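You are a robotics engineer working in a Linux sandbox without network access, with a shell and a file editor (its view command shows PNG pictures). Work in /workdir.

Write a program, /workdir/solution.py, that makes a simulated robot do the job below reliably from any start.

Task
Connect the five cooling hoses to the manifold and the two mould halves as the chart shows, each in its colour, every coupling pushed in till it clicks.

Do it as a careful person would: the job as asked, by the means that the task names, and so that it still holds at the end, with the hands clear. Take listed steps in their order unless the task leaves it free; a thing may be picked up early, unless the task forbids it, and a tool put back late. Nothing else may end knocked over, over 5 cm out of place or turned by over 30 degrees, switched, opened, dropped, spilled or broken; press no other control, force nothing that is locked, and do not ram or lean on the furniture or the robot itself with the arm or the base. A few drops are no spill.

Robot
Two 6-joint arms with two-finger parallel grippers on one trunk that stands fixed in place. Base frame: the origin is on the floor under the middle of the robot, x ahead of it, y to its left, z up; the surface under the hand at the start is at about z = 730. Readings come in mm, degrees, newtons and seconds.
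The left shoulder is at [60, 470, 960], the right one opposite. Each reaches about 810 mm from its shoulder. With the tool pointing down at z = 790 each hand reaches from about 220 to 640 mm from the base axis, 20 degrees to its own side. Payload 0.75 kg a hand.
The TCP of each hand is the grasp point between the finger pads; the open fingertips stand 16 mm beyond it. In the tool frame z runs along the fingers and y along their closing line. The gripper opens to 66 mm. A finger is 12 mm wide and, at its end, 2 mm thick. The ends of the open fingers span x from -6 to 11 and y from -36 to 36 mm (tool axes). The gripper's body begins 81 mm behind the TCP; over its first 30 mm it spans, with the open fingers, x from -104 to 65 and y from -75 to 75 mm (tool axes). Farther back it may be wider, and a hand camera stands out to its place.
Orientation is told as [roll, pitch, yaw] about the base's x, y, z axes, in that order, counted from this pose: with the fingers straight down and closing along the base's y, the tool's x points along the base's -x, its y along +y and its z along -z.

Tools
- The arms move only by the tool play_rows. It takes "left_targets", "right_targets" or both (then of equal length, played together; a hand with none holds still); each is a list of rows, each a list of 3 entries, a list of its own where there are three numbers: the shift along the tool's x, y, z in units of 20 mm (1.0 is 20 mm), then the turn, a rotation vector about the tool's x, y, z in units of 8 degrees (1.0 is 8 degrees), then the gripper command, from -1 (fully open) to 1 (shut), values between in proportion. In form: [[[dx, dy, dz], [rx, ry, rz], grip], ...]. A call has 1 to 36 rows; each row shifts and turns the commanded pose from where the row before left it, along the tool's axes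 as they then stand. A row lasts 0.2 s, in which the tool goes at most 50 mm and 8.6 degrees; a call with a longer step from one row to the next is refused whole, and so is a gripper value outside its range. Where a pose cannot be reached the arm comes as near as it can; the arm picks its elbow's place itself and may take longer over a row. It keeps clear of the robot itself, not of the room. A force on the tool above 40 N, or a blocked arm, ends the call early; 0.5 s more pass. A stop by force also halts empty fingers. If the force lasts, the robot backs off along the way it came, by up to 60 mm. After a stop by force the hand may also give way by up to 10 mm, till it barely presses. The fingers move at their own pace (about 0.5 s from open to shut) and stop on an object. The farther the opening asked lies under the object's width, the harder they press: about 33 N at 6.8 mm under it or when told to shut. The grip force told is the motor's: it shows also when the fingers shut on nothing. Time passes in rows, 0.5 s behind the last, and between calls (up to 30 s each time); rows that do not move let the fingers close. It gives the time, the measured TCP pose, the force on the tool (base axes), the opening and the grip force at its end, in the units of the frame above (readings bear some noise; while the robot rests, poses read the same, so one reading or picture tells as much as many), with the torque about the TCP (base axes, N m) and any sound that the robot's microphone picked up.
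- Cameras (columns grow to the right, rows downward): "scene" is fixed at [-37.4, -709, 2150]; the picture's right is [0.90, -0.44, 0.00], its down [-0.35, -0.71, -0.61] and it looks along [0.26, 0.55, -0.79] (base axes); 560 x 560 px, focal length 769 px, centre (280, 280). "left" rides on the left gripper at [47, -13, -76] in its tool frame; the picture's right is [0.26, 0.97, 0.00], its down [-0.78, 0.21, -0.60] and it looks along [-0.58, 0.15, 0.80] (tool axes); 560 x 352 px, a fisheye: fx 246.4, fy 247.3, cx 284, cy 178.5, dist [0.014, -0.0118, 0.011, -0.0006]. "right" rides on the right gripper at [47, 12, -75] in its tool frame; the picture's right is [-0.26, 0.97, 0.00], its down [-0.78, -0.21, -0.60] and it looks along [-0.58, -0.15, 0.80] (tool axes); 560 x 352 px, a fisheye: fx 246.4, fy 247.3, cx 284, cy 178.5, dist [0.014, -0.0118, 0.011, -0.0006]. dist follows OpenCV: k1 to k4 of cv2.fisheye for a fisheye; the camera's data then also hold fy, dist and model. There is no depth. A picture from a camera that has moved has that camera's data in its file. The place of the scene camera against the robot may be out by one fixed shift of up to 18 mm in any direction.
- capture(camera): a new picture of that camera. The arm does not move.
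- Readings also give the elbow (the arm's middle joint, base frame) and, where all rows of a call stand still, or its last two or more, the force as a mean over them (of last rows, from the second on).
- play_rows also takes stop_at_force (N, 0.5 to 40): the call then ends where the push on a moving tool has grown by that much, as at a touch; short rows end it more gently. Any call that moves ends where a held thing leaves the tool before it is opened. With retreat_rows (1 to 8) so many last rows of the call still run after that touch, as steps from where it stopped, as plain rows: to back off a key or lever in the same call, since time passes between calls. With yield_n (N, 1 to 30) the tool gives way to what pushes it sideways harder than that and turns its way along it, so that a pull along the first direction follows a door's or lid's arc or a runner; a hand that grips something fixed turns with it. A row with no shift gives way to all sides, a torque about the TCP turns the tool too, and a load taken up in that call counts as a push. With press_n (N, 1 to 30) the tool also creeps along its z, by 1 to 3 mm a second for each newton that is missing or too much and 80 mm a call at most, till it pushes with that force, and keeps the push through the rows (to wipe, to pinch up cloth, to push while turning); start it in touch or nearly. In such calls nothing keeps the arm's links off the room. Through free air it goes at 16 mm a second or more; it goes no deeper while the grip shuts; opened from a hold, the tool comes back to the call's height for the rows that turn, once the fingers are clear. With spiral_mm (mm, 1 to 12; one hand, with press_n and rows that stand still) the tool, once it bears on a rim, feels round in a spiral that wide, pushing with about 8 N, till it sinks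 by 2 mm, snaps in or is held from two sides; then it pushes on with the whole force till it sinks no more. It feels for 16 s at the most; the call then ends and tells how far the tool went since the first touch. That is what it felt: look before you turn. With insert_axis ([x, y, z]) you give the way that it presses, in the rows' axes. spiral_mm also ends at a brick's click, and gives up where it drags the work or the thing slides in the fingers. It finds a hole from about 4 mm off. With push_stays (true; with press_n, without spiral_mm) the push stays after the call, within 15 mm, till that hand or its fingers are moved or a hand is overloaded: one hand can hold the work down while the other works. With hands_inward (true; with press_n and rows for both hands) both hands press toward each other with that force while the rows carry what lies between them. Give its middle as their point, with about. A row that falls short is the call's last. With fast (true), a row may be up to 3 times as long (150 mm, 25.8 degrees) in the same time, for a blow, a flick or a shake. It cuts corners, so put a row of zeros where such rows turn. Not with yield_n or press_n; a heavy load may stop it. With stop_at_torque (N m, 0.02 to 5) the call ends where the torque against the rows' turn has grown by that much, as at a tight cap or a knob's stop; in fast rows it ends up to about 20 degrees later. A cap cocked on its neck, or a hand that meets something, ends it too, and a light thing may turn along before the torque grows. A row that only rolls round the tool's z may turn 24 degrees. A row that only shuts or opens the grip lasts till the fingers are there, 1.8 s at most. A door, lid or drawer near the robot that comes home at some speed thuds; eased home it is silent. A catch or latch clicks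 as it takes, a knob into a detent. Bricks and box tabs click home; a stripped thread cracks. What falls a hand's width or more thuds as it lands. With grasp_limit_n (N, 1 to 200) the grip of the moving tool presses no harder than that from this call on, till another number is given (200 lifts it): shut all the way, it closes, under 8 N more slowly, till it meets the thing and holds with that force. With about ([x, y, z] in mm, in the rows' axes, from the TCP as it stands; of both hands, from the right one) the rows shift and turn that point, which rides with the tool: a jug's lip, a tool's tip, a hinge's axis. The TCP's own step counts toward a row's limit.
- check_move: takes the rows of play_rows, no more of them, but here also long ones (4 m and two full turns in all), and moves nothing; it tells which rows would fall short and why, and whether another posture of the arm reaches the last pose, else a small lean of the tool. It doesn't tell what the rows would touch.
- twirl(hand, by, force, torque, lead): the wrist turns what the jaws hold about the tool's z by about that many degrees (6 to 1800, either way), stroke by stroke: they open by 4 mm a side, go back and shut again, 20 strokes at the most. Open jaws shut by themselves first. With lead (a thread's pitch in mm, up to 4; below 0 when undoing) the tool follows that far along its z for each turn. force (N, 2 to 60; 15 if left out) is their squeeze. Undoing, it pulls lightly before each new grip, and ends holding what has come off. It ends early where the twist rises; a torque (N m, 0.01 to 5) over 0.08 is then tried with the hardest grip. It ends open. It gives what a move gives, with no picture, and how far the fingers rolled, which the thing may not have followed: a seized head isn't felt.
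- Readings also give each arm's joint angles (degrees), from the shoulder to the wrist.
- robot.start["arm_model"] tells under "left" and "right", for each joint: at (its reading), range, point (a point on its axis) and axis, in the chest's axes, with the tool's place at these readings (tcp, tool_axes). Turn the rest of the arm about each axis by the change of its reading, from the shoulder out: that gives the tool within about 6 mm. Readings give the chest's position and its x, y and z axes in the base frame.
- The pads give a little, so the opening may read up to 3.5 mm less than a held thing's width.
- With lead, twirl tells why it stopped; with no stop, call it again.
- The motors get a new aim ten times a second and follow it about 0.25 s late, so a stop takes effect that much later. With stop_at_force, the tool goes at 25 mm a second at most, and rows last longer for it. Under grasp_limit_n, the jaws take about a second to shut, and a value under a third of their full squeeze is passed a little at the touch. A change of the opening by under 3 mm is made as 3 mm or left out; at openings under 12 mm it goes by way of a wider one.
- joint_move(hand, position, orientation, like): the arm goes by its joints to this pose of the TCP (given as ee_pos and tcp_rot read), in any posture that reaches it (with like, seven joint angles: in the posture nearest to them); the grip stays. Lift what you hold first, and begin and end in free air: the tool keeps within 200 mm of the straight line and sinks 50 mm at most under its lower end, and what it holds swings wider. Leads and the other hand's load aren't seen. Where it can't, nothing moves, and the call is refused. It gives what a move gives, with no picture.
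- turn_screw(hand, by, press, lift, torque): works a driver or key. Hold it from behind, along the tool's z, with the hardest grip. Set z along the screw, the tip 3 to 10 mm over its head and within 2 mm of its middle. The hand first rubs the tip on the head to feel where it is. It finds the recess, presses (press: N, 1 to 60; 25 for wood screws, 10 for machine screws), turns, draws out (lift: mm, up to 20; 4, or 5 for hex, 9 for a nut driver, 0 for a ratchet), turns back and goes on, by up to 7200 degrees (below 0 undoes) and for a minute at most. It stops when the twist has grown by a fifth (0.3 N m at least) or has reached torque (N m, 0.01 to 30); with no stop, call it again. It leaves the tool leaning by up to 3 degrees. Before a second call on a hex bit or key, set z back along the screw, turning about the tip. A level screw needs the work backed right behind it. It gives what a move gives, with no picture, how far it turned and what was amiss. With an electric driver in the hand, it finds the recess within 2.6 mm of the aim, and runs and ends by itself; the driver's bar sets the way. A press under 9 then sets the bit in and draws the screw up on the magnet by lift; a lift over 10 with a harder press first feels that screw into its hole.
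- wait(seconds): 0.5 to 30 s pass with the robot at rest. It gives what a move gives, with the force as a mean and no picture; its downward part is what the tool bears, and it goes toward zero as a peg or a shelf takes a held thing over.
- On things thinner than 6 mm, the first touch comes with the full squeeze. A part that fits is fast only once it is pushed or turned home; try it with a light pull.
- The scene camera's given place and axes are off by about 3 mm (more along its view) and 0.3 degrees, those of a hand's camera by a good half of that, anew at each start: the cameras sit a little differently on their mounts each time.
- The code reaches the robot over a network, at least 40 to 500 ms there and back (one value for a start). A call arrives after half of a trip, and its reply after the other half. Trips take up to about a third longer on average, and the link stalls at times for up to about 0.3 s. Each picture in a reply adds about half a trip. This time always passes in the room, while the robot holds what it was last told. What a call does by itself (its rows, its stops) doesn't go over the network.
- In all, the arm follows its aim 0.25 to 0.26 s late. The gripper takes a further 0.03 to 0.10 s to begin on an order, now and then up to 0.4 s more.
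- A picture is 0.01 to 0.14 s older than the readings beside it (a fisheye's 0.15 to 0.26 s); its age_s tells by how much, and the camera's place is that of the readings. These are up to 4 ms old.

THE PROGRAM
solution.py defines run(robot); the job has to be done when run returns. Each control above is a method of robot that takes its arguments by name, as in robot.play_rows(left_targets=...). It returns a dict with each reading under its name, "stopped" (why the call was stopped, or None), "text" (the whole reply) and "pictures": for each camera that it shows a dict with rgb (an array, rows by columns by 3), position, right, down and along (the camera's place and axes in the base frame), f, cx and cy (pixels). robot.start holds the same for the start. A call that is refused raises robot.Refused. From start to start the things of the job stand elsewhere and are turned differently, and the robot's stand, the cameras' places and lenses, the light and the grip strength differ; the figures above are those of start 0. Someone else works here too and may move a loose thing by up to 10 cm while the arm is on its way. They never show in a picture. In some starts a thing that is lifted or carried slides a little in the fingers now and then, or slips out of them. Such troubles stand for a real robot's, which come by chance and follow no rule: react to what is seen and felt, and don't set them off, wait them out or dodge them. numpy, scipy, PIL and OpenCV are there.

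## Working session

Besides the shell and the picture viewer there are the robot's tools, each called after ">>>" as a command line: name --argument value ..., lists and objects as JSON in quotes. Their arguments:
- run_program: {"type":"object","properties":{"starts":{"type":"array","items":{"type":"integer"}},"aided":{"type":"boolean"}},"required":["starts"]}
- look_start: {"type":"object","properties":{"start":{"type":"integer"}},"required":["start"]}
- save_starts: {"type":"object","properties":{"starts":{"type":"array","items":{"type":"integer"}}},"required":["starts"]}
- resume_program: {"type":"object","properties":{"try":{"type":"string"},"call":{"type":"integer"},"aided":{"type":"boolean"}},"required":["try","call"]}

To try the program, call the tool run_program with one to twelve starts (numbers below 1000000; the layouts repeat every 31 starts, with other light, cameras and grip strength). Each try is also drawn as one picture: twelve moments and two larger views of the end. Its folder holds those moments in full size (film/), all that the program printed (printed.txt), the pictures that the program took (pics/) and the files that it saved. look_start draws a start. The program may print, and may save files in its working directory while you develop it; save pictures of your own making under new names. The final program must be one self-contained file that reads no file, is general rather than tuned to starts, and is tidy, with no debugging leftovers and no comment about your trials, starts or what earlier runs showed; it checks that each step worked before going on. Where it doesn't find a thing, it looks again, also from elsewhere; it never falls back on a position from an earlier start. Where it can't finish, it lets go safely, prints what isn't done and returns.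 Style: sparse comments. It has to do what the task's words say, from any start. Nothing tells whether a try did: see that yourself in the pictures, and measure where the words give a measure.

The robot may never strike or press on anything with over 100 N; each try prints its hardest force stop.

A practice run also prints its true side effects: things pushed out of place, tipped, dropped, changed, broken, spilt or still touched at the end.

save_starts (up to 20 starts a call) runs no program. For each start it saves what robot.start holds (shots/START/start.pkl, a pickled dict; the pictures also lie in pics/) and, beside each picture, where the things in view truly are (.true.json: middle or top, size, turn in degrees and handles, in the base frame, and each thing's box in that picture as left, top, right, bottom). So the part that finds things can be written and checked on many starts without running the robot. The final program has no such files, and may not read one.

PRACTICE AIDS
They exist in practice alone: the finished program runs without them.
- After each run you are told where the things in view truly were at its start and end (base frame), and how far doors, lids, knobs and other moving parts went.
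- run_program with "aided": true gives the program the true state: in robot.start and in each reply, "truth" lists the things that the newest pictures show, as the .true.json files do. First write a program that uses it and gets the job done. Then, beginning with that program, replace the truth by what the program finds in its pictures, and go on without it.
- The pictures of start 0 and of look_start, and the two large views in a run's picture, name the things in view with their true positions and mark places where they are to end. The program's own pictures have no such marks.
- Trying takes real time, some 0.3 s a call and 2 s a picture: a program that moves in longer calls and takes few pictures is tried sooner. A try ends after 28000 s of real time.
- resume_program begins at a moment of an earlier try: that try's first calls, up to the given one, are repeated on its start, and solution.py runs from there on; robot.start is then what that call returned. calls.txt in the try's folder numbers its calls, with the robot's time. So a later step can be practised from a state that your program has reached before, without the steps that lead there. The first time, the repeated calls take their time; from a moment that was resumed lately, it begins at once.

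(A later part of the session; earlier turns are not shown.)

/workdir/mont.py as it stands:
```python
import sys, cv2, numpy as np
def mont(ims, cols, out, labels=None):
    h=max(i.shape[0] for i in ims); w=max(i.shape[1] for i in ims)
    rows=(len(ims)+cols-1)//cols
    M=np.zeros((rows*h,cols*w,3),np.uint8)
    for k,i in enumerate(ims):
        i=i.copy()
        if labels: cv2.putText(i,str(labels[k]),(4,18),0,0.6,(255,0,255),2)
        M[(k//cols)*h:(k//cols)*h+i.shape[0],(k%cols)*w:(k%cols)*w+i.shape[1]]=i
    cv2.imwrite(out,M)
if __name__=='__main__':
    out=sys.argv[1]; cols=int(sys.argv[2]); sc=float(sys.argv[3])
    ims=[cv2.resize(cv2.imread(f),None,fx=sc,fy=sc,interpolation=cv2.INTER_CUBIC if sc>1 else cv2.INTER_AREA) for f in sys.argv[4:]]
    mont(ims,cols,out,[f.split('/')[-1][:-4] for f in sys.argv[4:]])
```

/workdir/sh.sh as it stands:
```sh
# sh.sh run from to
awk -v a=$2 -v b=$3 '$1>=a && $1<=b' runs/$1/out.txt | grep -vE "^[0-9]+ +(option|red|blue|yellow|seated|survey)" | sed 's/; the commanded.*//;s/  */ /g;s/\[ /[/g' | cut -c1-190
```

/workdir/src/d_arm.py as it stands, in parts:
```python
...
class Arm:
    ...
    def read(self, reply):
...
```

View /workdir/runs/027_start46/film.png

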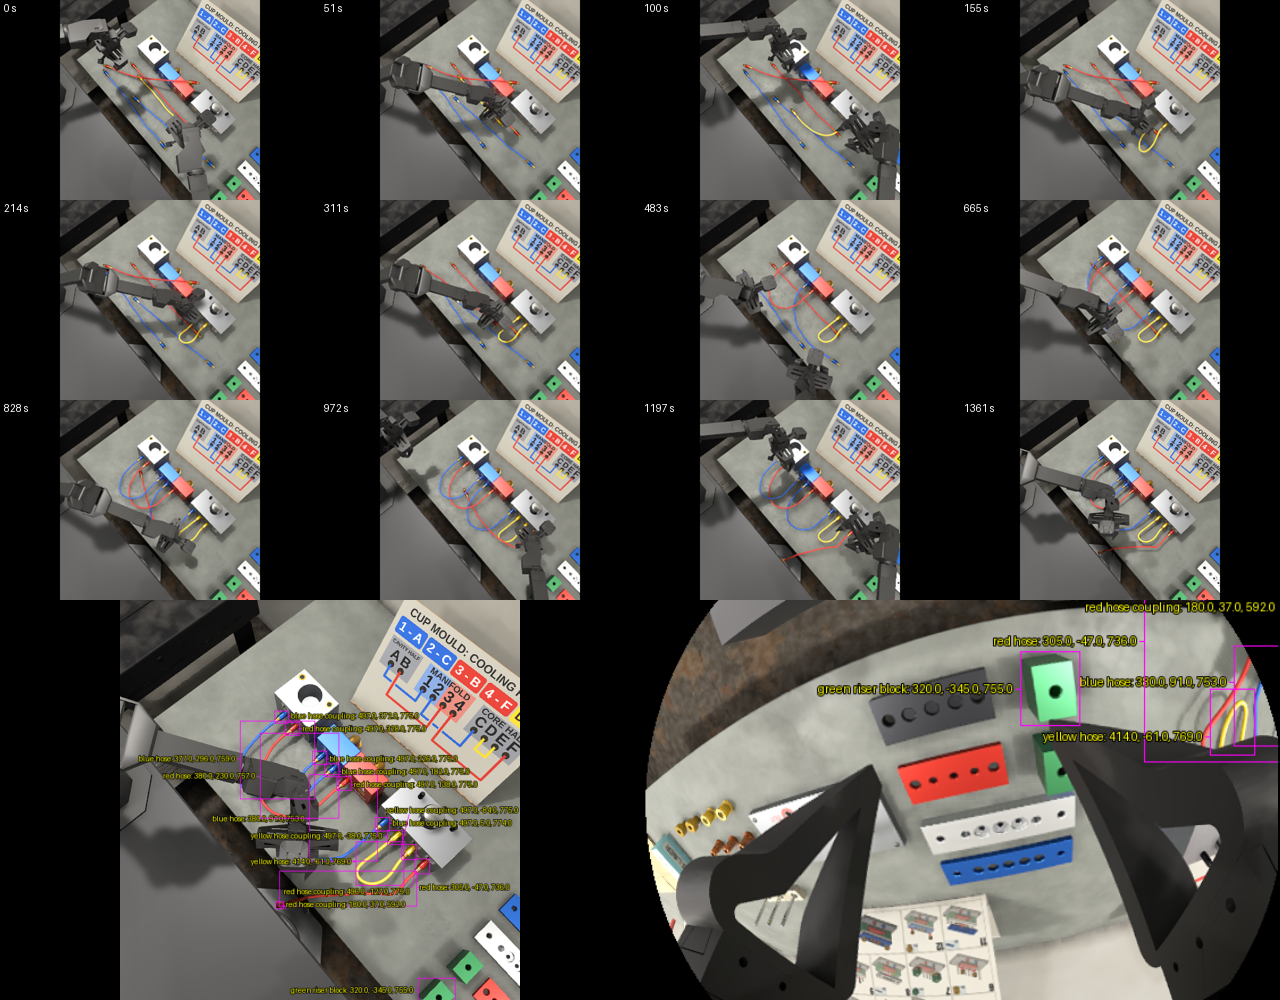

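```bash
cd /workdir && cat tops.py && python3 tops.py 027_start46 4 5 6 7 8 9 && sed -n '/^4[89][0-9]/,$p' runs/027_start46/out.txt | grep -v -E "down|carry|push|rings" | cut -c1-200 | head -120
```

```text
import sys,cv2
from mont import mont
r=sys.argv[1]; ks=[int(a) for a in sys.argv[2:]]
mont([cv2.resize(cv2.imread('runs/%s/top%02d.png'%(r,k)),None,fx=.55,fy=.55,interpolation=cv2.INTER_AREA) for k in ks],3,'v/a.png',ks)
481    ** None snap
496 survey 10 {'red': [4, 32, 42]} cpu 90
496    red True [-61.6   8.9   8. ] 89 m0.83 [ -57.2 -458.5    8.1] -90 m0.52 
496    seated A [-12.1   1.4   0.8] 1.05 1 [-12.8   0.9  -0.1] 0.55 B [-12.9   1.3   0.2] 1.05 3 [-12.9   3.    2.9] 0.62 2 [-12.4   1.    0.2] 0.60 C [-10.7  -0.3  -1.8] 0.91 D [-12.    1.4  -3.8] 1.
496   option red [('4', None, 12.0), ('F', None, 1.7)] covers 0.0 cost 1.5
496 SHIFT red 1 left False [ -64.1 -352.5    8.8  -87.    20.    13. ] 22.0 by [ -87.1 -294.4   85.   -87.    20.     0. ] to [-195. -355.   30.  -87.   20.    0.] cpu 91
499 hover hose [ 0.  0. -0.] 0.88
501 hover hose [ 0.  0. -0.] 0.86
510 shut 6.1 [-1.7 -0.7  0.2  0.7 -0.1 -0.8] [-5.4  5.8  3.3]
528 survey 11 {'red': [11, 35, 45]} cpu 96
528    red True [-34.5  17.3   6.5] 56 m0.88 [-104.5 -408.     6.9] -62 m0.54 
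528    seated A [-12.5   1.1   0.9] 1.05 1 [-12.3   0.5  -1.7] 0.65 B [-12.9   1.   -0.1] 1.05 3 [-13.2   3.    2.5] 0.68 2 [-13.3   1.7   1.2] 0.63 C [-10.8  -0.5  -2.1] 0.85 D [-11.9   1.3  -3.6] 0.
528   option red [('4', None, 12.0), ('F', None, 4.0)] covers 0.0 cost 3.0
528 SHIFT red 1 left False [-154.6 -317.3    6.   -74.3    0.     0. ] 22.0 by [-165.4 -278.8   85.   -74.3    0.     0. ] to [-180.  -385.    30.   -74.3    0.     0. ] cpu 97
531 hover hose [-1.9 -0.5  0. ] 0.86
533 hover hose [ 0.  0. -0.] 0.87
544 shut 6.0 [ 0.3 -0.7 -2.6 -0.   0.2  0.1] [-1.7  2.7  1.5]
564 survey 12 {'red': [18, 47, 50]} cpu 102
564    red True [ -84.1 -359.3    8.4] 4 m0.82 [-55.9 -29.3   9.1] 60 m0.74 
564    seated A [-12.3   1.1  -0.2] 1.05 1 [-11.3  -0.   -3.2] 0.69 B [-12.5   1.1  -0.7] 1.05 3 [-13.3   1.   -2.9] 0.67 2 [-12.    0.2  -2.3] 0.88 C [-11.3  -1.   -0.9] 1.05 D [-13.1   0.5  -2.6] 0.
564   option red [('F', None, 2.0), ('4', None, 12.0)] covers 0.0 cost 3.6
564 SHIFT red 0 left False [-164.2 -368.8   20.2  -17.3   17.8    0. ] 22.0 by [-218.5 -351.9   85.   -17.3   20.     0. ] to [-225.  -355.    30.   -77.3   20.     0. ] cpu 103
567 hover hose [ 0.4  1.4 -0. ] 0.87
569 hover hose [ 0.  0. -0.] 0.86
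577 shut 6.1 [ 0.8  0.9 -1.3 -0.3 -0.1  0.6] [-1.3  5.1  2.1]
589 seats 1 [-12.5   0.6   0. ] 1.05 A [-12.4   0.9  -0.1] 1.05 B [-12.8   0.4  -0. ] 1.05
592 seats 1 [-12.6   0.   -0.1] 1.05 2 [-12.8  -0.4  -0.1] 1.05 3 [-12.5  -0.1  -0. ] 1.06
595 seats C [-11.5  -0.1  -0.2] 1.05 D [-11.    1.2  -0. ] 0.96 E [-11.2  -1.1   0.1] 1.05
607 survey 13 {'red': [12, 48, 51]} cpu 109
607    red True [-198.6 -428.3    6.9] -71 m1.06 [-38.9 -24.2   8.9] 59 m0.98 
607    seated A [-12.7   1.1   0. ] 1.05 1 [-11.7   0.1  -2.8] 0.53 B [-13.5   1.    0.5] 1.05 3 [-12.    1.4  -0.1] 0.69 2 [-12.4   1.2   0.1] 0.54 C [-11.2   0.8  -1.2] 0.96 D [-11.7   1.4  -2.3] 1.
607   option red [('F', ('right', 1.4), 3.7), ('4', None, 8.0)] covers 0.0 cost 3.8
607 PLUG red F right [-199.9 -424.7    6.5  -70.5   21.2    0. ] 30.0 cpu 110
610 hover [-198.8 -427.5    7.8] [-0.3  0.8  0.9] -71 1 m 1.06 TRUE [-2.2 -3.6  0.2] tilt 90
612 hover [-199.1 -427.3    8.3] [-0.3  0.2  0.5] -71 0 m 1.06 TRUE [-1.9 -3.8 -0.4] tilt 90
623 shut 14.3 [ 1.4  1.3 -1.6  0.5  0.1  0.3] [-0.5 -3.5  1.2]
629 held [-7.8 -0.9 16.5] from [-3.8 -0.  15.1] ang [ 0.  17.4] 20 m 1.02 ['F', '4'] now [-39.3   4.2  -4.8] TRUE [-5.4 -2.5  1.7] tilt 90
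634 near [-3.1  0.6  0.5]
635 touch [ 0.9  2.9 -0.2] [-7.4 -5.1  1.8]
647 ferrule 8.7 [-0.  -0.3  0.8 -0.2  0.3 -0.2]
650    ** None snap
665 survey 14 {'red': [15, 52, 522]} cpu 119
665    red True F 0 m1.00 [-109.8 -144.     8.7] 74 m0.98 
665    seated A [-12.7   1.1   0.9] 1.05 1 [-12.5   0.6  -1.5] 0.64 B [-13.3   1.    0.3] 1.05 3 [-12.5   0.8  -1.5] 0.78 2 [-12.9   1.7  -0.1] 0.62 C [-11.    0.5  -2.1] 0.94 F [-11.3   0.3  -1.2] 1.
665   option red [('4', None, 0.0)] covers 0.0 cost 3.0
665 SHIFT red 1 left False [-134.8 -245.2    7.8   78.7   21.1    0. ] 22.0 by [-146.4 -303.9   85.    78.7   20.     0. ] to [-210.  -310.    30.    93.7   20.     0. ] cpu 120
668 hover hose [ 0.5 -0.1 -0. ] 0.86
670 hover hose [-0.  0.  0.] 0.85
679 shut 6.1 [ 1.7  1.6 -0.9 -0.   0.1 -0.1] [ 0.7 -2.1  4.1]
697 survey 15 {'red': [20, 516]} cpu 124
697    red True F 0 m1.00 [-176.8 -242.2   12.4]
697    seated A [-12.8   1.1   0.5] 1.05 1 [-12.5   0.7  -1.4] 0.52 B [-13.3   1.    0.2] 1.05 3 [-12.4   0.3  -1.4] 0.73 2 [-13.4   2.2   1.1] 0.80 C [-11.1   0.7  -1.8] 0.91 F [-11.2   0.2  -2. ] 1.
697   option red [] covers 0.0 cost 10.3
697 SHIFT red 1 left False [-212.4 -291.6    7.9   63.3   24.     0. ] 22.0 by [-240.  -347.3   85.    63.3   20.     0. ] to [-210.  -355.    30.    93.3   20.     0. ] cpu 126
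700 hover hose [ 0.4 -0.2 -0. ] 0.88
702 hover hose [-0.  0.  0.] 0.87
714 shut 6.0 [ 2.3  1.  -1.2  0.1  0.  -0.5] [ 1.3 -3.3  3. ]
735 survey 16 {'red': [27, 516]} cpu 130
735    red True F 0 m1.00 [-308.7 -291.4   59.6]
735    seated A [-12.5   1.3  -0.2] 1.05 1 [-11.9   0.6  -2.6] 0.79 B [-12.8   1.1  -0.5] 1.05 3 [-12.6   0.7  -2.2] 0.59 2 [-12.2   0.9  -2.1] 1.00 C [-11.9  -0.2  -0.8] 0.97 F [-12.8   0.4   1.7] 1.
735   option red [] covers 0.0 cost 11.2
735 SHIFT red 1 left False [-307.4 -306.2   46.7  -86.   -24.   -13. ] 17.0 by [-240.  -341.7   95.7  -86.    20.     0. ] to [-225. -265.   30. -101.   20.    0.] cpu 131
738 hover hose [ 0.  0. -0.] 0.00
738 SETBACK it is not where it was
743 seats 1 [-12.7   0.5   0. ] 1.05 A [-12.8   1.1  -0.1] 1.05 B [-13.2   0.3  -0. ] 1.05
746 seats 1 [-12.6   0.   -0.1] 1.05 2 [-12.6  -0.3  -0.1] 1.05 3 [-12.6  -0.3  -0. ] 1.06
749 seats C [-11.7   0.8  -0.1] 1.05 D [-11.3   2.3  -0. ] 0.93 E [-11.6  -0.2   0.2] 1.06 F [-11.7   0.7   0. ] 1.06
761 survey 17 {'red': [50, 516]} cpu 135
761    red True F 0 m1.00 [-425.2 -394.2    4. ]
761    seated A [-12.8   1.6  -0.9] 1.05 1 [-11.9  -0.1  -3. ] 0.59 B [-13.6   1.   -0.4] 1.05 3 [-12.8   0.9  -0.7] 0.75 2 [-13.1   1.   -0.8] 0.54 C [-11.8   1.5  -1. ] 0.87 F [-11.1   1.6  -2.6] 1.
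761   option red [] covers 0.0 cost 11.7
761 SHIFT red 1 right False [-219.7 -445.1   23.7  158.     6.     0. ] 22.0 by [-177.3 -462.2   85.   158.    20.     0. ] to [-180. -445.   30.   98.   20.    0.] cpu 136
764 hover hose [ 0.2  0.5 -0. ] 0.87
766 hover hose [-0. -0.  0.] 0.87
772 shut 6.0 [ 0.2  1.2 -1.8  0.  -0.  -0.1] [1.4 1.5 2.5]
792 survey 18 {'red': [36, 516]} cpu 140
792    red True F 0 m1.00 [-282.7 -311.4  109. ]
792    seated A [-12.7   1.1   0.5] 1.05 1 [-12.7   0.6  -1.4] 0.53 B [-13.4   0.8  -0. ] 1.05 3 [-12.7   1.4  -0.5] 0.74 2 [-12.8   0.7  -1.4] 0.79 C [-11.1   0.8  -2. ] 0.88 F [-11.5   0.9  -2.3] 1.
792   option red [] covers 0.0 cost 11.1
792   option red [] covers 0.0 cost 11.1
792 SHIFT red 1 right False [-263.9 -409.1    3.2  142.2   12.7    0. ] 22.0 by [-222.7 -441.    85.   142.2   20.     0. ] to [-195.  -400.    30.    97.2   20.     0. ] cpu 141
795 hover hose [ 0.6  0.8 -0. ] 0.76
797 hover hose [ 0.3  0.4 -0. ] 0.70
805 shut 6.1 [-1.2 -0.8 -2.4 -0.1 -0.   0.6] [-2.2 -6.4  1.7]
826 survey 19 {'red': [30, 516]} cpu 146
826    red True F 0 m1.00 [-311.9 -256.9   31.4]
826    seated A [-12.6   1.3   0.7] 1.05 1 [-12.9   1.1  -0.6] 0.49 B [-13.4   1.1   0.2] 1.05 3 [-12.2   1.1  -1.1] 0.63 2 [-12.7   1.   -1.3] 0.84 C [-10.9   0.8  -2.2] 0.91 F [-11.3   0.7  -2.2] 1.
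826   option red [] covers 0.0 cost 11.0
826 SHIFT red 1 right False [-270.2 -363.3    3.7  129.5   20.     0. ] 22.0 by [-232.8 -408.7   85.   129.5   20.     0. ] to [-225.  -370.    30.    84.5   20.     0. ] cpu 148
829 hover hose [-0.4 -0.3  0. ] 0.32
829 SETBACK it is not where it was
834 seats 1 [-12.7   0.5   0. ] 1.05 A [-12.8   1.   -0.1] 1.05 B [-13.3   0.2  -0.1] 1.05
837 seats 1 [-12.8  -0.1  -0.1] 1.02 2 [-12.9  -0.4  -0.1] 1.05 3 [-12.8  -0.2   0. ] 1.06
840 seats C [-11.4   1.1  -0.1] 1.05 D [-10.9   2.6   0. ] 0.89 E [-11.5   0.5   0.2] 1.06 F [-11.8   1.4   0. ] 1.06
852 survey 20 {'red': [28, 516]} cpu 152
852    red True F 0 m1.00 [-310.7 -249.5   27.4]
852    seated A [-12.6   1.3   0.1] 1.05 1 [-11.9   0.3  -2.3] 0.83 B [-13.1   1.3  -0.3] 1.05 3 [-12.9   0.5  -2.1] 0.63 2 [-12.3   1.   -1.8] 0.95 C [-11.7  -0.2  -0.6] 1.03 F [-12.5   0.1   0.7] 1.
852   option red [] covers 0.0 cost 11.0
852 SHIFT red 1 left False [-306.9 -268.5   22.5  103.5   16.    13. ] 22.0 by [-240.  -294.1   85.   103.5    0.     0. ] to [-225.  -265.    30.    88.5    0.     0. ] cpu 153
855 hover hose [-0. -0.  0.] 0.04
855 SETBACK it is not where it was
860 seats 1 [-12.9   0.3   0. ] 1.05 A [-12.9   0.9  -0.1] 1.05 B [-13.4   0.2  -0.1] 1.05
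863 seats 1 [-12.9   0.   -0.1] 1.05 2 [-12.8  -0.3  -0.1] 1.05 3 [-12.8  -0.1   0. ] 1.06
866 seats C [-11.5   1.5  -0.1] 1.05 D [-11.    2.7   0. ] 0.91 E [-11.4   0.4   0.2] 1.06 F [-11.9   1.2   0. ] 1.06
878 survey 21 {'red': [35, 516]} cpu 157
878    red True F 0 m1.00 [-311.4 -456.9   81.4]
878    seated A [-12.9   1.4  -0.3] 1.05 1 [-11.8  -0.   -3.5] 0.63 B [-13.7   1.    0.4] 1.05 3 [-12.6   0.7  -1.2] 0.76 2 [-12.9   1.   -0.9] 0.68 C [-11.5   0.8  -1.5] 0.89 F [-11.5   1.1  -2.9] 1.
878   option red [] covers 0.0 cost 11.1
878 SHIFT red 1 left False [-296.6 -393.6   11.3 -133.    42.2    0. ] 22.0 by [-240.  -337.3   85.  -133.    20.     0. ] to [-120. -295.   30. -148.   20.    0.] cpu 158
881 hover hose [ 0. -0.  0.] 0.01
881 SETBACK it is not where it was
883 END False ['1', '2', '3', 'A', 'B', 'C', 'D', 'E', 'F']
```

View /workdir/v/a.png

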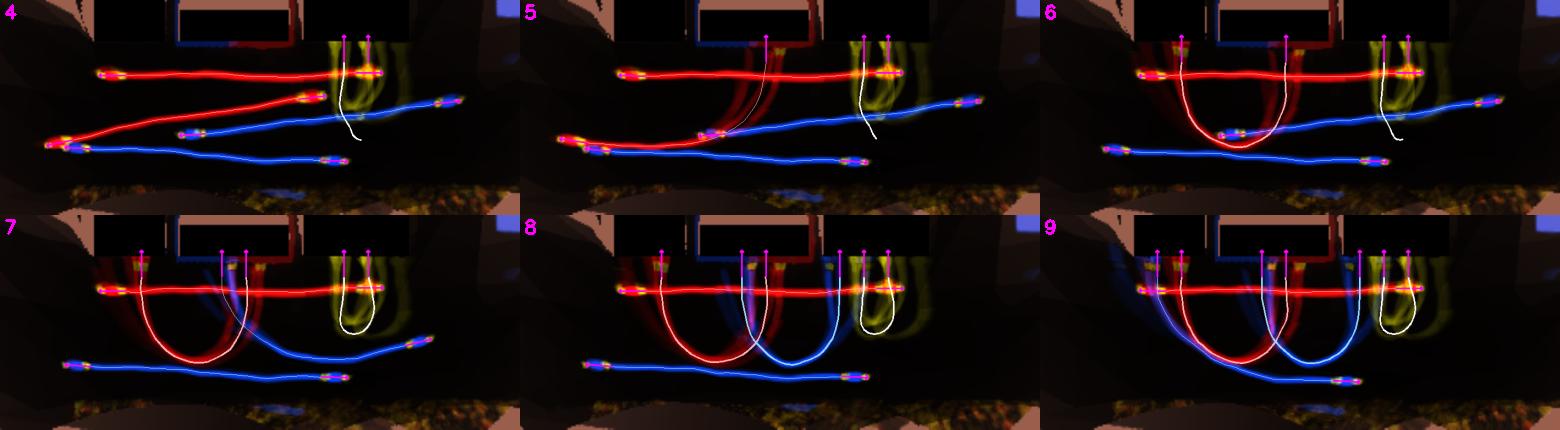

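```bash
cd /workdir && python3 tops.py 027_start46 1 2 3 10 11 12 13 14 15 16 17 18 && grep -E "option|PLUG|SHIFT|survey" runs/027_start46/out.txt | cut -c1-170 | head -50
```

```text
28 survey 1 {'red': [22, 54, 58], 'blue': [15, 45, 45], 'yellow': [20, 50, 58]} cpu 16
28   option yellow [('D', None, inf), ('E', ('left', 11.7), 0.0)] covers 1.0 cost 4.6
28 PLUG yellow E left [ -84.4 -360.9    8.2  -88.5   19.2    0. ] 25.0 cpu 16
72 survey 2 {'red': [31, 48, 57], 'blue': [13, 52, 56], 'yellow': [36, 74, 543]} cpu 27
72   option yellow [('D', ('left', 12.0), 0.0)] covers 1.0 cost 5.4
72 PLUG yellow D left [-143.9 -252.2   12.    86.7   13.8   14. ] 30.0 cpu 27
161 survey 3 {'red': [17, 46, 48], 'blue': [1, 39, 43]} cpu 36
161 SHIFT red 1 left False [ -29.9 -161.1   80.7  -51.7   18.3    0. ] 22.0 by [-199.  -198.7  132.9  -51.7    0.     0. ] to [-120.  -190.    30.   -81.7    0.     0. ] 
193 survey 4 {'red': [7, 36, 45], 'blue': [1, 39, 45]} cpu 44
193   option red [('4', ('left', 3.0), inf), ('F', None, 0.0)] covers 1.0 cost 4.0
193   option red [('3', ('left', 1.1), 1.1), ('B', ('left', 8.4), 2.8)] covers 0.4 cost 4.5
193   option blue [('2', ('left', 1.1), 0.0), ('C', ('right', 4.7), inf)] covers 1.0 cost 6.0
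193   option blue [('A', ('left', 6.1), 0.0), ('1', ('left', 1.1), inf)] covers 2.0 cost 10.1
193 PLUG red 3 left [-101.2 -350.2    7.1  -83.4   20.7    0. ] 30.0 cpu 46
241 survey 5 {'red': [22, 51, 59], 'blue': [2, 34, 36]} cpu 54
241   option red [('B', ('left', 1.2), 0.0)] covers 0.4 cost 5.0
241 PLUG red B left [-179.8  112.9    8.    82.2   19.4    0. ] 30.0 cpu 55
285 survey 6 {'red': [0, 29, 45], 'blue': [3, 46, 47]} cpu 62
285   option red [('4', ('left', 3.0), inf), ('F', None, 1.8)] covers 1.0 cost 4.0
285   option blue [('2', ('left', 3.1), 0.0), ('C', ('right', 4.8), inf)] covers 0.0 cost 3.5
285   option blue [('1', ('left', 1.1), inf), ('A', ('left', 1.2), 0.0)] covers 2.0 cost 10.2
285 PLUG blue 2 left [-168.5 -140.2    7.4   94.5   20.7    0. ] 25.0 cpu 63
330 survey 7 {'red': [2, 31, 46], 'blue': [11, 50, 53]} cpu 70
330   option blue [('C', ('right', 4.8), 0.0)] covers 0.0 cost 3.7
330 PLUG blue C right [-155.6 -543.6    6.7  -75.5   21.     0. ] 30.0 cpu 71
387 survey 8 {'red': [3, 31, 47], 'blue': [0, 44, 45]} cpu 77
387   option red [('4', ('left', 3.0), inf), ('F', None, 1.8)] covers 1.0 cost 4.0
387   option blue [('1', ('left', 1.1), 8.0), ('A', ('left', 1.2), 0.0)] covers 1.0 cost 7.8
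387 PLUG blue A left [-197.2   66.5    8.3   85.5   20.4    0. ] 30.0 cpu 78
438 survey 9 {'red': [3, 31, 39], 'blue': [11, 50, 519]} cpu 85
438   option blue [('1', ('left', 1.1), 0.0)] covers 1.0 cost 6.7
438 PLUG blue 1 left [-225.7 -339.9    6.4  -92.3   20.5    0. ] 30.0 cpu 85
496 survey 10 {'red': [4, 32, 42]} cpu 90
496   option red [('4', None, 12.0), ('F', None, 1.7)] covers 0.0 cost 1.5
496 SHIFT red 1 left False [ -64.1 -352.5    8.8  -87.    20.    13. ] 22.0 by [ -87.1 -294.4   85.   -87.    20.     0. ] to [-195. -355.   30.  -87.   20.    0.] cpu 91
528 survey 11 {'red': [11, 35, 45]} cpu 96
528   option red [('4', None, 12.0), ('F', None, 4.0)] covers 0.0 cost 3.0
528 SHIFT red 1 left False [-154.6 -317.3    6.   -74.3    0.     0. ] 22.0 by [-165.4 -278.8   85.   -74.3    0.     0. ] to [-180.  -385.    30.   -74.3    0.     0. ] 
564 survey 12 {'red': [18, 47, 50]} cpu 102
564   option red [('F', None, 2.0), ('4', None, 12.0)] covers 0.0 cost 3.6
564 SHIFT red 0 left False [-164.2 -368.8   20.2  -17.3   17.8    0. ] 22.0 by [-218.5 -351.9   85.   -17.3   20.     0. ] to [-225.  -355.    30.   -77.3   20.     0. ] 
607 survey 13 {'red': [12, 48, 51]} cpu 109
607   option red [('F', ('right', 1.4), 3.7), ('4', None, 8.0)] covers 0.0 cost 3.8
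607 PLUG red F right [-199.9 -424.7    6.5  -70.5   21.2    0. ] 30.0 cpu 110
665 survey 14 {'red': [15, 52, 522]} cpu 119
665   option red [('4', None, 0.0)] covers 0.0 cost 3.0
665 SHIFT red 1 left False [-134.8 -245.2    7.8   78.7   21.1    0. ] 22.0 by [-146.4 -303.9   85.    78.7   20.     0. ] to [-210.  -310.    30.    93.7   20.     0. ] 
697 survey 15 {'red': [20, 516]} cpu 124
697   option red [] covers 0.0 cost 10.3
697 SHIFT red 1 left False [-212.4 -291.6    7.9   63.3   24.     0. ] 22.0 by [-240.  -347.3   85.    63.3   20.     0. ] to [-210.  -355.    30.    93.3   20.     0. ] 
```

View /workdir/v/a.png

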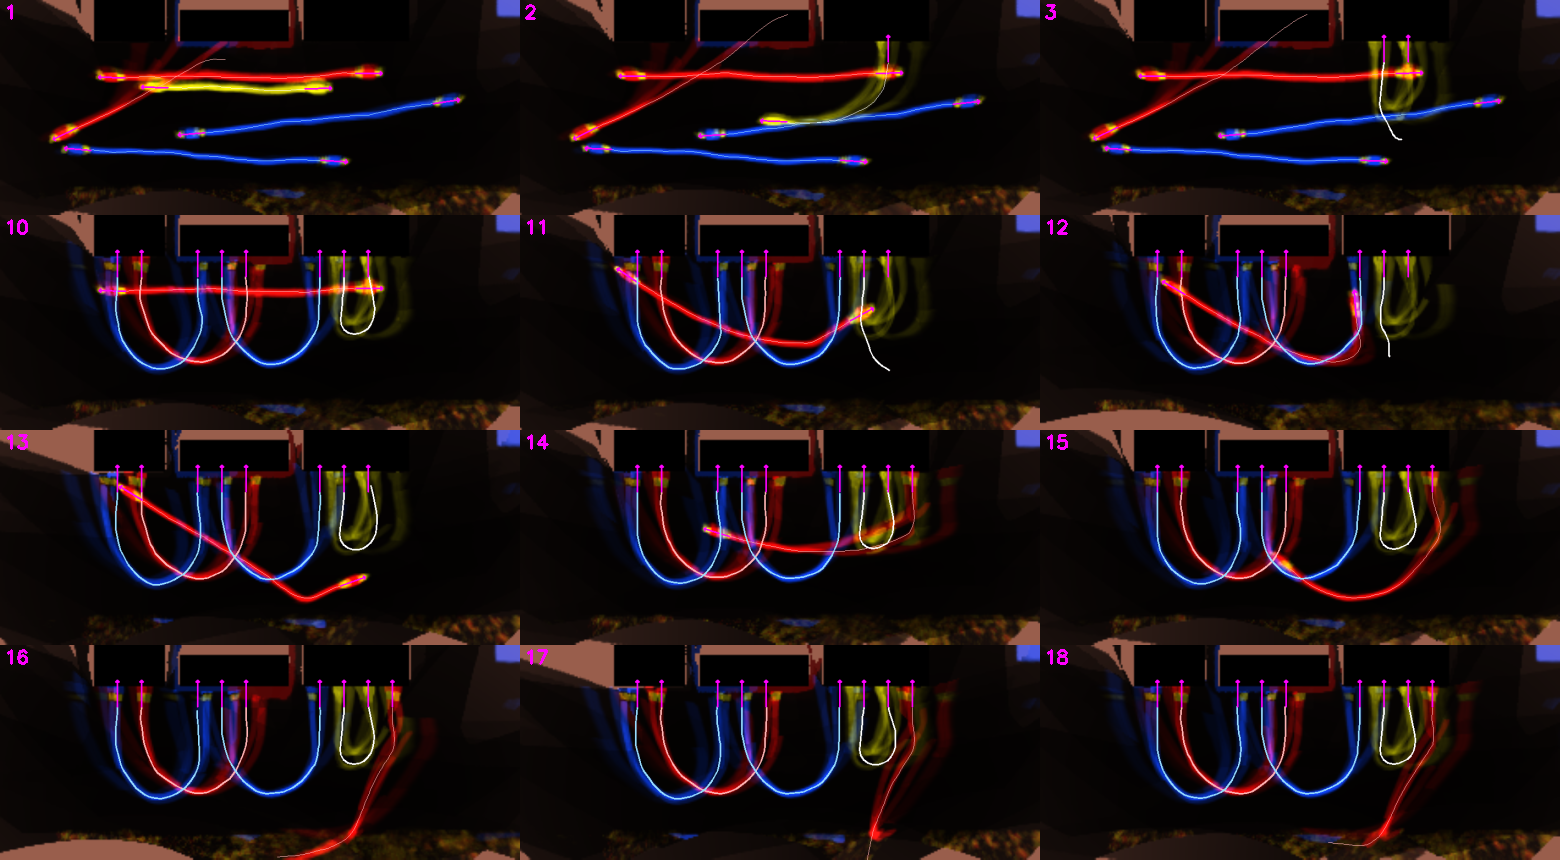

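```bash
cd /workdir && sh sh.sh 027_start62 138 208 | grep -v down | cut -c1-190; echo; sh sh.sh 027_start46 72 150 | grep -v down | cut -c1-190; echo;  sh sh.sh 027_start45 224 296 | grep -v down | cut -c1-190
```

```text
138 PLUG yellow D right [-195.5 -269. 13.3 102.4 18.1 -14. ] 21.0 cpu 64
141 hover [-196.5 -262.3 8.4] [0.4 -1.6 -2. ] 109 2 m 1.05 TRUE [-4.5 5.5 -0.3] tilt 84
143 hover [-198.2 -260.7 10. ] [-1.6 1.6 1.6] 109 -2 m 0.61 TRUE [-3. 3.9 -2. ] tilt 84
151 shut 14.3 [3. 2.6 0.2 -0.6 -0.1 -0.1] [-1.3 -5.2 2.2]
152 carry 0 [-2.8 2.2 -2.8] [3.7 9.9 -3.3] 14.3
153 carry 1 [1.7 -1.6 3.3] [-6.3 -8.1 0.5] 14.3
154 carry 2 [2.4 -0.1 -2.4] [4.8 8. -2.5] 14.3
155 carry 3 [-2.6 1. 0. ] [5. 7.8 -2.8] 14.3
157 held [-4.9 0.7 18.8] from [-7.2 0. 19.9] ang [1.1 28.2] 26 m 0.82 ['2', 'D', '3'] now [-47.4 7.1 -4.8] TRUE [-2.9 3. -1.7] tilt 86
159 rings ['D', '2', '4', '3'] [-25.1 2.8 -1.4]
162 near [-3.5 1.8 0.4]
163 touch [0. 0.1 -0.1] [-7. -6.4 1.1]
164 push 6 [0.3 0.5 0.1] [-12.2 -6.8 2.3]
165 push 10 [0.5 1.3 -0.4] [-15.6 -6. 3.8]
166 missed 0.14043597674952224
169 held [-5.2 0.9 18.9] from [-7.2 0. 19.9] ang [0.2 26. ] 26 m 0.81 ['2', 'D', '3'] now [-45.4 4.9 -5. ] TRUE [-3.7 3.2 -1.9] tilt 88
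171 rings ['4', '3', 'D'] [-24.7 2.9 1.7]
174 near [-3.8 -0.3 0. ]
175 touch [0.5 1.1 -0.2] [-7.8 -5.4 1.4]
176 push 6 [0.6 1.5 -0.7] [-15.1 -8.2 2.4]
177 push 10 [0.9 2.4 -2.4] [-17.2 -5.6 3.8]
178 missed -0.051099314104375154
181 held [-5.5 0.7 19. ] from [-7.2 0. 19.9] ang [0.6 24.1] 26 m 0.98 ['2', 'D', '3'] now [-46. 5.9 -6.7] TRUE [-4.3 2.7 -1.2] tilt 89
183 rings ['2', '4', 'D', '3'] [-23. 1.6 2.6]
186 near [-2.8 0.2 -2.5]
187 touch [0.1 0.7 -2.4] [-6.4 -4.7 2. ]
188 push 6 [0.4 1.2 -3.9] [-14.8 -8.2 4.2]
189 push 10 [0.7 1.6 -5.5] [-13.8 -4.3 3. ]
190 missed 1.2316044902359513
193 held [-6. 0.7 19.2] from [-7.2 0. 19.9] ang [1.2 20.9] 26 m 1.01 ['1', '2', 'D', '3'] now [-45.7 5.6 -5.1] TRUE [-4.7 3.1 -0.7] tilt 90
195 rings ['4', '3', 'D'] [-23.8 1.3 2.5]
198 near [-3.6 0.2 2.3]
199 touch [2.2 1. 2.6] [-6.9 -5.6 1.6]
200 push 6 [5.4 1.6 1.3] [-9.7 -2.9 0.5]
201 push 10 [9.4 1.7 1. ] [-17.1 -7.8 2.5]
202 push 14 [11.5 0.8 -0.8] [-14.4 -2.3 2.1]
203 push 17 [13. 0.6 -2. ] [-23.1 -8.6 0.3]
204 ** None snap
204 push 20 [17.3 -0.5 -0.8] [-20.7 -4.5 -2.5]

72 PLUG yellow D left [-143.9 -252.2 12. 86.7 13.8 14. ] 30.0 cpu 27
75 hover [-144.9 -248.1 5.7] [-0.9 -0.4 -4.4] 86 -4 m 1.06 TRUE [-0.3 -0.4 3.1] tilt 83
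77 hover [-145.4 -247.5 6.6] [-0.5 0.6 0.9] 86 -5 m 1.06 TRUE [0.1 -1. 2.4] tilt 83
85 shut 14.3 [2.4 -2.3 2.5 -0.2 -0.9 -0.6] [3.9 -4.5 0.5]
86 carry 0 [-1.2 -0.6 -1.7] [0. 0.9 -3.3] 14.3
87 carry 1 [-0.5 0.2 -0. ] [7.3 -9.3 -2.3] 14.3
88 carry 2 [0.7 1.9 1.2] [4.3 -7.2 -3. ] 14.3
89 carry 3 [2.3 1.9 3.5] [-4. 5.7 2.7] 14.3
91 held [-3.2 -1.4 16.8] from [-3.8 -0. 17. ] ang [-1.2 15.6] 20 m 1.03 ['D'] now [-47.4 -8.6 -6.1] TRUE [2.6 -0.8 -1.7] tilt 92
93 rings ['F', 'D'] [-21.1 -0.9 2.3]
96 near [-5. 0.4 0. ]
97 touch [-2.7 -3.5 -0.9] [-9.3 8.6 2.4]
98 push 6 [-2.5 -3.1 -1. ] [-15.1 9.1 2.7]
99 push 10 [-1.9 -5.5 -3.1] [-21.3 13.7 3. ]
100 missed 3.14794229946656
103 held [-2.9 -1.8 16.7] from [-3.8 -0. 17. ] ang [-1.2 10.9] 20 m 0.99 ['D'] now [-47.9 -8. -3.9] TRUE [1.5 -1.3 -1.2] tilt 92
105 rings ['F', 'D'] [-20.7 -1.4 9.2]
108 near [-4.2 -1.3 0.3]
109 touch [0. -0.7 -2.1] [-9.3 8.1 2. ]
110 push 6 [0.4 -1.5 -1.9] [-16.4 11.5 3.5]
111 push 10 [0.3 -2.6 -3.1] [-19.6 11.1 2.1]
112 missed 3.664263283292411
115 held [-3.4 -1.5 16.8] from [-3.8 -0. 17. ] ang [-1.2 10. ] 20 m 1.00 ['D'] now [-45.9 -7.7 -4.2] TRUE [1. -0.5 -0.6] tilt 90
117 rings ['F', 'D'] [-23.3 -2.4 8.4]
120 near [-4.2 -0.2 -3.5]
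121 touch [1.3 -0.8 -2.1] [-9.3 8.6 1.3]
122 push 6 [1.3 -2.9 -2.8] [-9.4 3.7 1.7]
123 push 10 [1.4 -4.2 -3.6] [-16.4 8.2 2.3]
124 missed 2.7363155929986878
127 held [-4. -1.1 17. ] from [-3.8 -0. 17. ] ang [-1.1 8.9] 20 m 0.99 ['D'] now [-47.8 -9.8 -4.1] TRUE [0.3 -0.2 -0.3] tilt 89
129 rings ['F', 'D'] [-20. -0.8 8.4]
132 near [-3. 0.3 3.6]
133 touch [1.4 -1.5 2. ] [-7.6 9.2 0.7]
134 push 6 [5.2 -0.6 1.2] [-12.6 7.9 1. ]
135 push 10 [9.7 -0.8 1.2] [-18. 11.8 4.5]
136 push 14 [11.3 -0.7 -1.9] [-19.8 9.3 2.9]
137 push 17 [12. -0.7 -2.4] [-27.7 13.2 1.7]
138 push 20 [13. -0.7 -2.7] [-19.5 2.9 -1.1]
139 push 23 [14.9 -0.3 -1.7] [-24.2 3. -4.6]
145 ferrule 5.3 [-0.2 1.7 -0.3 0.2 -0.1 0.3]
146 ** None snap
146 push 12 [2.4 0.7 1.5] [-21.6 12.8 1.9]

224 PLUG yellow D right [-135.9 -274.5 12.3 91.2 19.7 -7. ] 25.0 cpu 88
227 hover [-134.6 -267.1 8.2] [1.4 -0.8 -2.4] 92 -4 m 1.06 TRUE [-1.9 5.2 0.9] tilt 84
229 hover [-134.5 -266.1 8.1] [0.1 1. -0.1] 93 -4 m 1.05 TRUE [-1.8 4.7 1.2] tilt 84
237 shut 14.5 [3.7 4.2 1.3 0.1 0.6 -0.1] [-1.4 -1.3 2.4]
238 carry 0 [-2. -1.6 -5.5] [6. 10.3 -3.6] 14.5
239 carry 1 [-1.1 -1.3 -0.5] [0. 1.6 -3.8] 14.5
240 carry 2 [3.2 2.1 2.6] [5.7 8.5 -3.8] 14.5
241 carry 3 [-0.1 -0. 2.3] [5.6 7.2 -3.2] 14.5
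243 held [-4.6 -1. 17.3] from [-7.2 0. 18.5] ang [0. 30.8] 26 m 0.83 ['2', 'D', '3'] now [-48.7 6.4 -6.5] TRUE [0.1 4. -0.8] tilt 84
245 rings ['2', '3', '4', 'D'] [-24.9 3. 2.6]
248 near [-3.9 -0.5 0.1]
249 touch [-0.2 2.1 -3.2] [-7.7 -4.8 3.6]
250 push 6 [-0.2 2.8 -2.8] [-7.2 0.2 1.9]
251 push 10 [0.1 5.7 -5.2] [-17. -8.5 4.5]
252 missed 0.6507124805347995
255 held [-5.1 -0.9 17.4] from [-7.2 0. 18.5] ang [-0. 28.3] 26 m 0.92 ['D', '3', '1'] now [-44. 5.4 -8.1] TRUE [-1.1 3.4 -0.5] tilt 91
257 rings ['4', '3', 'D'] [-24.9 1.7 1.1]
260 near [-3.4 0.7 0.6]
261 touch [0.8 0.3 -0.7] [-4.9 -4. 1.8]
262 push 6 [1.2 1.5 -1.5] [-14.5 -7.7 3.8]
263 push 10 [1.1 2.2 -3.6] [-18.1 -8.9 4.7]
264 missed 0.005405033934193004
267 held [-5.1 -1.4 17.4] from [-7.2 0. 18.5] ang [-0.5 23.4] 26 m 1.06 ['1', '2', 'D', '3'] now [-46.5 6.3 -5.4] TRUE [-1.5 3.2 1.1] tilt 93
269 rings ['4', '3', 'D'] [-22. 2.3 5.3]
272 near [-3.9 1. -2.3]
273 touch [0.7 1.7 -3.6] [-5.7 -5.6 1.7]
274 push 6 [0.8 2.2 -4.1] [-9.1 -2.3 2.7]
275 push 10 [1.1 3. -6.1] [-18.2 -7.4 5. ]
276 missed -0.257782108152599
279 held [-5.2 -1.2 17.4] from [-7.2 0. 18.5] ang [-0.3 21.2] 26 m 1.06 ['1', '2', 'D', '3'] now [-46.7 6.7 -7.5] TRUE [-1.4 4.1 1.3] tilt 90
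281 rings ['4', '3'] [-23.6 2.1 6.1]
283 rings ['D', '2', '4', '3'] [-28.1 5.8 -3.8]
286 near [-3. -0.8 2.1]
287 touch [0.8 0.5 2.1] [-6.4 -5.1 1.8]
288 push 6 [3. 1. 0.7] [-9.9 -4.5 -0.8]
289 push 10 [9. 0.5 0.9] [-12.1 -3.8 2.9]
290 push 14 [10.4 0.3 -0.7] [-19.6 -8.3 4.7]
291 push 17 [11.3 0.2 -1. ] [-21.3 -7.2 1.4]
292 ** None snap
292 push 20 [15.4 0. -0.9] [-18.2 -4. -0.5]
```

```bash
cd /workdir && cat > st3.py <<'E'
import sys,re,numpy as np
rows=[]
for r in sys.argv[1:]:
    L=open('runs/%s/out.txt'%r).read().split('\n')
    cur=None
    def vec(s): return [float(x) for x in re.search(r'\[([^\]]*)\]',s).group(1).split()]
    for l in L:
        w=l.split()
        if len(w)<2: continue
        if w[1]=='PLUG': cur=dict(r=r,c=w[2],s=w[3],a=w[4],t=[],ins=None,snap=None,fer=False); rows.append(cur)
        elif w[1] in('SHIFT','RESEAT'): cur=None
        elif cur is None: continue
        elif w[1]=='held': cur['held']=l[l.index('ang'):l.index(' m ')]
        elif w[1]=='touch': cur['t'].append(vec(l))
        elif w[1]=='ferrule': cur['fer']=True
        elif w[1]=='push' and not cur['fer']:
            v=vec(l)
            if v[0]>4.5 and cur['ins'] is None: cur['ins']=v
            cur['last']=w[2]
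        elif w[1]=='**' and 'snap' in l: cur['snap']=True
for c in rows:
    if c['t']: print(c['r'][4:],c['c'][0],c['s'],c['a'][0],len(c['t']),'touch',c['t'][-1],'in',c['ins'],c['last'],'FER' if c['fer'] else '', '' if c['snap'] else 'NOSNAP',c['held'])
for a in ('left','right'):
    I=np.array([c['ins'] for c in rows if c['ins'] and c['a']==a]); print(a,len(I),I.mean(0).round(1),I.std(0).round(1))
E
python3 st3.py 027_start62 027_start46 027_start45 027_start53; sh sh.sh 027_start53 60 137 | grep -v down | cut -c1-190
```

```text
start62 y E l 1 touch [-0.1, -1.4, 0.3] in [7.6, -1.3, 1.9] 23   ang [-1.2 27.3] 26
start62 y D r 4 touch [2.2, 1.0, 2.6] in [5.4, 1.6, 1.3] 20   ang [ 1.2 20.9] 26
start62 r 3 l 1 touch [1.4, -0.9, -0.3] in [8.7, -1.0, -0.8] 23 FER  ang [-0.6 18.1] 20
start62 r B l 1 touch [2.5, -0.1, -0.3] in [5.2, -0.4, -0.1] 17   ang [ 0.3 18.8] 20
start62 b C r 4 touch [1.5, 0.1, 1.7] in [8.3, 1.0, 0.6] 20   ang [-0.4 11.8] 20
start62 b 2 l 1 touch [1.4, -1.2, -0.2] in [5.6, -0.1, -0.3] 20   ang [-0.2 17.7] 20
start62 b A l 1 touch [0.2, -2.0, 0.3] in [6.9, -0.3, 1.8] 23 FER  ang [ 0.2 18.5] 20
start62 b 1 l 1 touch [0.9, 1.0, 0.2] in [5.0, -0.1, 1.1] 17   ang [-0.4 18.7] 20
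start62 r 4 l 1 touch [0.5, -1.2, 0.3] in [7.7, -0.3, 0.6] 20   ang [ 0.1 13.8] 20
start62 r F r 1 touch [2.3, -0.8, -0.7] in [6.2, 0.4, -0.6] 23 FER  ang [-0. 19.] 20
start46 y E l 1 touch [-0.9, -0.9, -0.6] in [7.7, -0.1, 2.5] 17   ang [-0.9 20. ] 20
start46 y D l 4 touch [1.4, -1.5, 2.0] in [5.2, -0.6, 1.2] 23 FER  ang [-1.1  8.9] 20
start46 r 3 l 1 touch [1.8, 0.2, -0.4] in [4.9, -0.4, 1.0] 17   ang [ 0.2 17.8] 20
start46 r B l 1 touch [1.8, 1.0, -0.6] in [5.3, -0.1, -0.1] 17   ang [ 0.2 17.6] 20
start46 b 2 l 1 touch [2.0, -0.7, 0.3] in [5.6, -0.4, 0.7] 20   ang [ 0.3 16.7] 20
start46 b C r 1 touch [0.6, 1.3, -0.5] in [4.8, 0.2, 0.7] 23 FER  ang [-0.5 16.5] 20
start46 b A l 1 touch [1.7, 0.1, -0.1] in [5.7, -0.3, 0.6] 23 FER  ang [ 0.9 17.6] 20
start46 b 1 l 1 touch [1.0, 0.4, 0.2] in [4.8, -0.1, 0.5] 23 FER  ang [-0.3 18.3] 20
start46 r F r 1 touch [0.9, 2.9, -0.2] in [9.7, 1.0, 0.2] 23 FER  ang [ 0.  17.4] 20
start45 y E l 2 touch [1.6, -1.7, 0.7] in [8.1, -2.1, 1.3] 23 FER  ang [-1.8 32.1] 26
start45 y D r 4 touch [0.8, 0.5, 2.1] in [9.0, 0.5, 0.9] 20   ang [-0.3 21.2] 26
start45 r B l 1 touch [2.6, 0.2, -0.3] in [7.6, 0.5, -0.7] 17   ang [-0.3 17.4] 20
start45 r 3 l 1 touch [1.6, -0.5, 0.5] in [9.4, -0.4, -1.6] 17   ang [-0.7 19.9] 20
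start45 r F r 1 touch [0.5, 1.5, 0.2] in [6.6, 0.9, 1.1] 20   ang [-1.2 15.8] 20
start45 r 4 l 2 touch [-0.5, -1.6, -0.7] in [7.7, -0.1, 0.5] 23 FER  ang [-0.5 20.4] 20
start45 b 2 l 1 touch [1.7, 0.2, -0.3] in [6.5, -0.1, -0.7] 17   ang [-0.2 18.5] 20
start45 b C r 1 touch [1.8, 0.3, 1.0] in [4.7, 1.1, 0.2] 20   ang [-0.2 17.9] 20
start45 b A l 1 touch [1.8, 0.5, -1.1] in [7.0, -0.2, -0.7] 17   ang [ 0.5 17.6] 20
start45 b 1 l 1 touch [2.1, -2.0, -0.3] in [5.8, -0.4, 0.0] 17   ang [-0.5 19.2] 20
start53 y E r 1 touch [1.6, 0.3, -0.9] in [4.7, 0.4, 0.3] 23 FER NOSNAP ang [-0.1 12.2] 20
start53 y D l 2 touch [2.1, -0.3, 0.3] in [5.1, -0.4, 0.5] 23   ang [ 0.9 20.2] 20
start53 r F r 2 touch [2.6, 0.9, -0.4] in [5.3, 0.9, 0.3] 17   ang [-0.4 11.1] 20
start53 r 4 l 1 touch [1.7, 0.6, -0.4] in [6.1, 0.9, 1.4] 20   ang [ 0.6 17.5] 20
start53 b 2 l 2 touch [-0.5, 0.7, -1.3] in [7.9, 0.7, 0.2] 20   ang [ 0.2 15.3] 20
start53 b C r 1 touch [0.8, -0.3, 0.4] in [8.2, 0.5, 0.1] 20   ang [-0.5 17.3] 20
start53 r B l 1 touch [3.1, -0.0, -0.3] in [8.9, -0.4, -0.3] 17   ang [ 0.7 17.6] 20
start53 r 3 l 1 touch [1.4, 0.9, -0.6] in [5.3, -0.1, 1.0] 20   ang [-0.4 20.8] 20
start53 b A l 1 touch [1.7, -0.3, 0.4] in [5.2, 0.3, 0.6] 17   ang [ 0.6 18.5] 20
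start53 b 1 l 1 touch [0.6, 0.6, -0.1] in [8.4, -0.0, 1.6] 20   ang [-0.4 18.1] 20
left 28 [ 6.6 -0.3  0.5] [1.4 0.6 0.9]
right 11 [6.6 0.8 0.5] [1.8 0.4 0.5]
60 PLUG yellow E right [-214.4 -425.5 1.4 -105.4 22.2 0. ] 30.0 cpu 31
63 hover [-216.1 -424.4 6.2] [-0.7 4.8 4.5] -105 -2 m 1.07 TRUE [-5.8 -3.9 2. ] tilt 90
65 hover [-216.7 -424.5 6.4] [-0.6 -0. 0.1] -106 -2 m 1.06 TRUE [-5.2 -3.9 1.9] tilt 90
76 shut 14.4 [1.7 -1. -4.2 0. -0.6 0.2] [1.4 2.4 1.5]
77 carry 0 [0.1 -1.2 -4.3] [0.2 -0.7 -4.4] 14.4
78 carry 1 [-0.2 -0.4 1.9] [1.1 0.3 -3.5] 14.4
79 carry 2 [0.1 1.3 0.7] [3.3 9.2 -3.7] 14.4
80 carry 3 [-0.7 -1.4 0.5] [5.1 6.9 -3.9] 14.4
82 held [-7. -2.3 15.9] from [-3.8 0. 14.9] ang [-0.1 12.2] 20 m 1.00 ['4', '3', 'E'] now [-40.9 7.3 0.1] TRUE [0.4 0.6 2.3] tilt 91
84 rings ['4', '3', 'E'] [-24.6 3.7 -1.1]
87 near [-4.1 1.5 -0.4]
88 touch [1.6 0.3 -0.9] [-7.6 -4.8 1.7]
89 push 6 [4.7 0.4 0.3] [-10.3 -3.8 2.4]
90 push 10 [8.3 0.8 -0.1] [-13.5 -4.4 1.4]
91 push 14 [9.5 0.7 -0.7] [-19.2 -5.1 1. ]
92 push 17 [10.6 0.6 -1.1] [-24.1 -7.9 2.4]
93 push 20 [11.8 0.5 -1.4] [-25.1 -6.9 0.4]
94 push 23 [12.2 0.3 -1.1] [-28.4 -5.8 -2.3]
100 ferrule 8.4 [-0.9 0.8 0.7 -0. -0.2 0.1]
101 push 12 [-0.6 1.3 0. ] [-15.6 -6.2 0.9]
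102 push 17 [-0.3 1.7 0.3] [-21.3 -6.9 1.1]
103 push 21 [0.6 1.7 -0. ] [-21. -2.4 0.1]
104 push 25 [0.7 1.7 0.1] [-24.3 -1.5 -0.5]
105 push 28 [1.4 1.2 0.3] [-26.6 -2.5 -0.4]
107 push 12 [1. 2.4 2.4] [-22.3 -11.4 7.1]
108 push 17 [1.2 2.6 2.2] [-24.4 -7.9 6.4]
109 push 21 [2.2 2.6 1.5] [-24.1 -4. 7.1]
110 push 25 [4.1 2.8 1.1] [-22.8 -3.8 5.9]
111 push 28 [4.7 2.7 0.6] [-26.6 -1.1 3.7]
113 push 12 [3.5 0.4 -0.1] [-13.9 -4.1 -2.7]
114 push 17 [3.7 0.5 0.1] [-14.2 -1.7 -2.1]
115 push 21 [4.5 1. 0.1] [-14.5 2. -1.9]
116 push 25 [4.6 0.9 0.4] [-18.5 1.7 -2.9]
117 push 28 [4.9 1. 0.5] [-24.8 -2.4 -1.7]
118 SETBACK the coupling did not click
123 seats E [-17.2 0.3 0.1] 1.05
123 RESEAT E [-17.2 -455.7 46.1] cpu 32
126 reseat E [-18.2 0.3 0.3] 1.0603717871207219 TRUE [2.9 2.3 -1.2] tilt 91
132 ferrule 5.3 [-1. 0.9 -0.6 -0.2 -0. 0.1]
133 push 12 [1. -0.9 -0.8] [-16.4 -6.5 0.5]
134 ** None snap
134 push 17 [5.7 0.5 2.1] [-19.7 -4.9 0.3]
```

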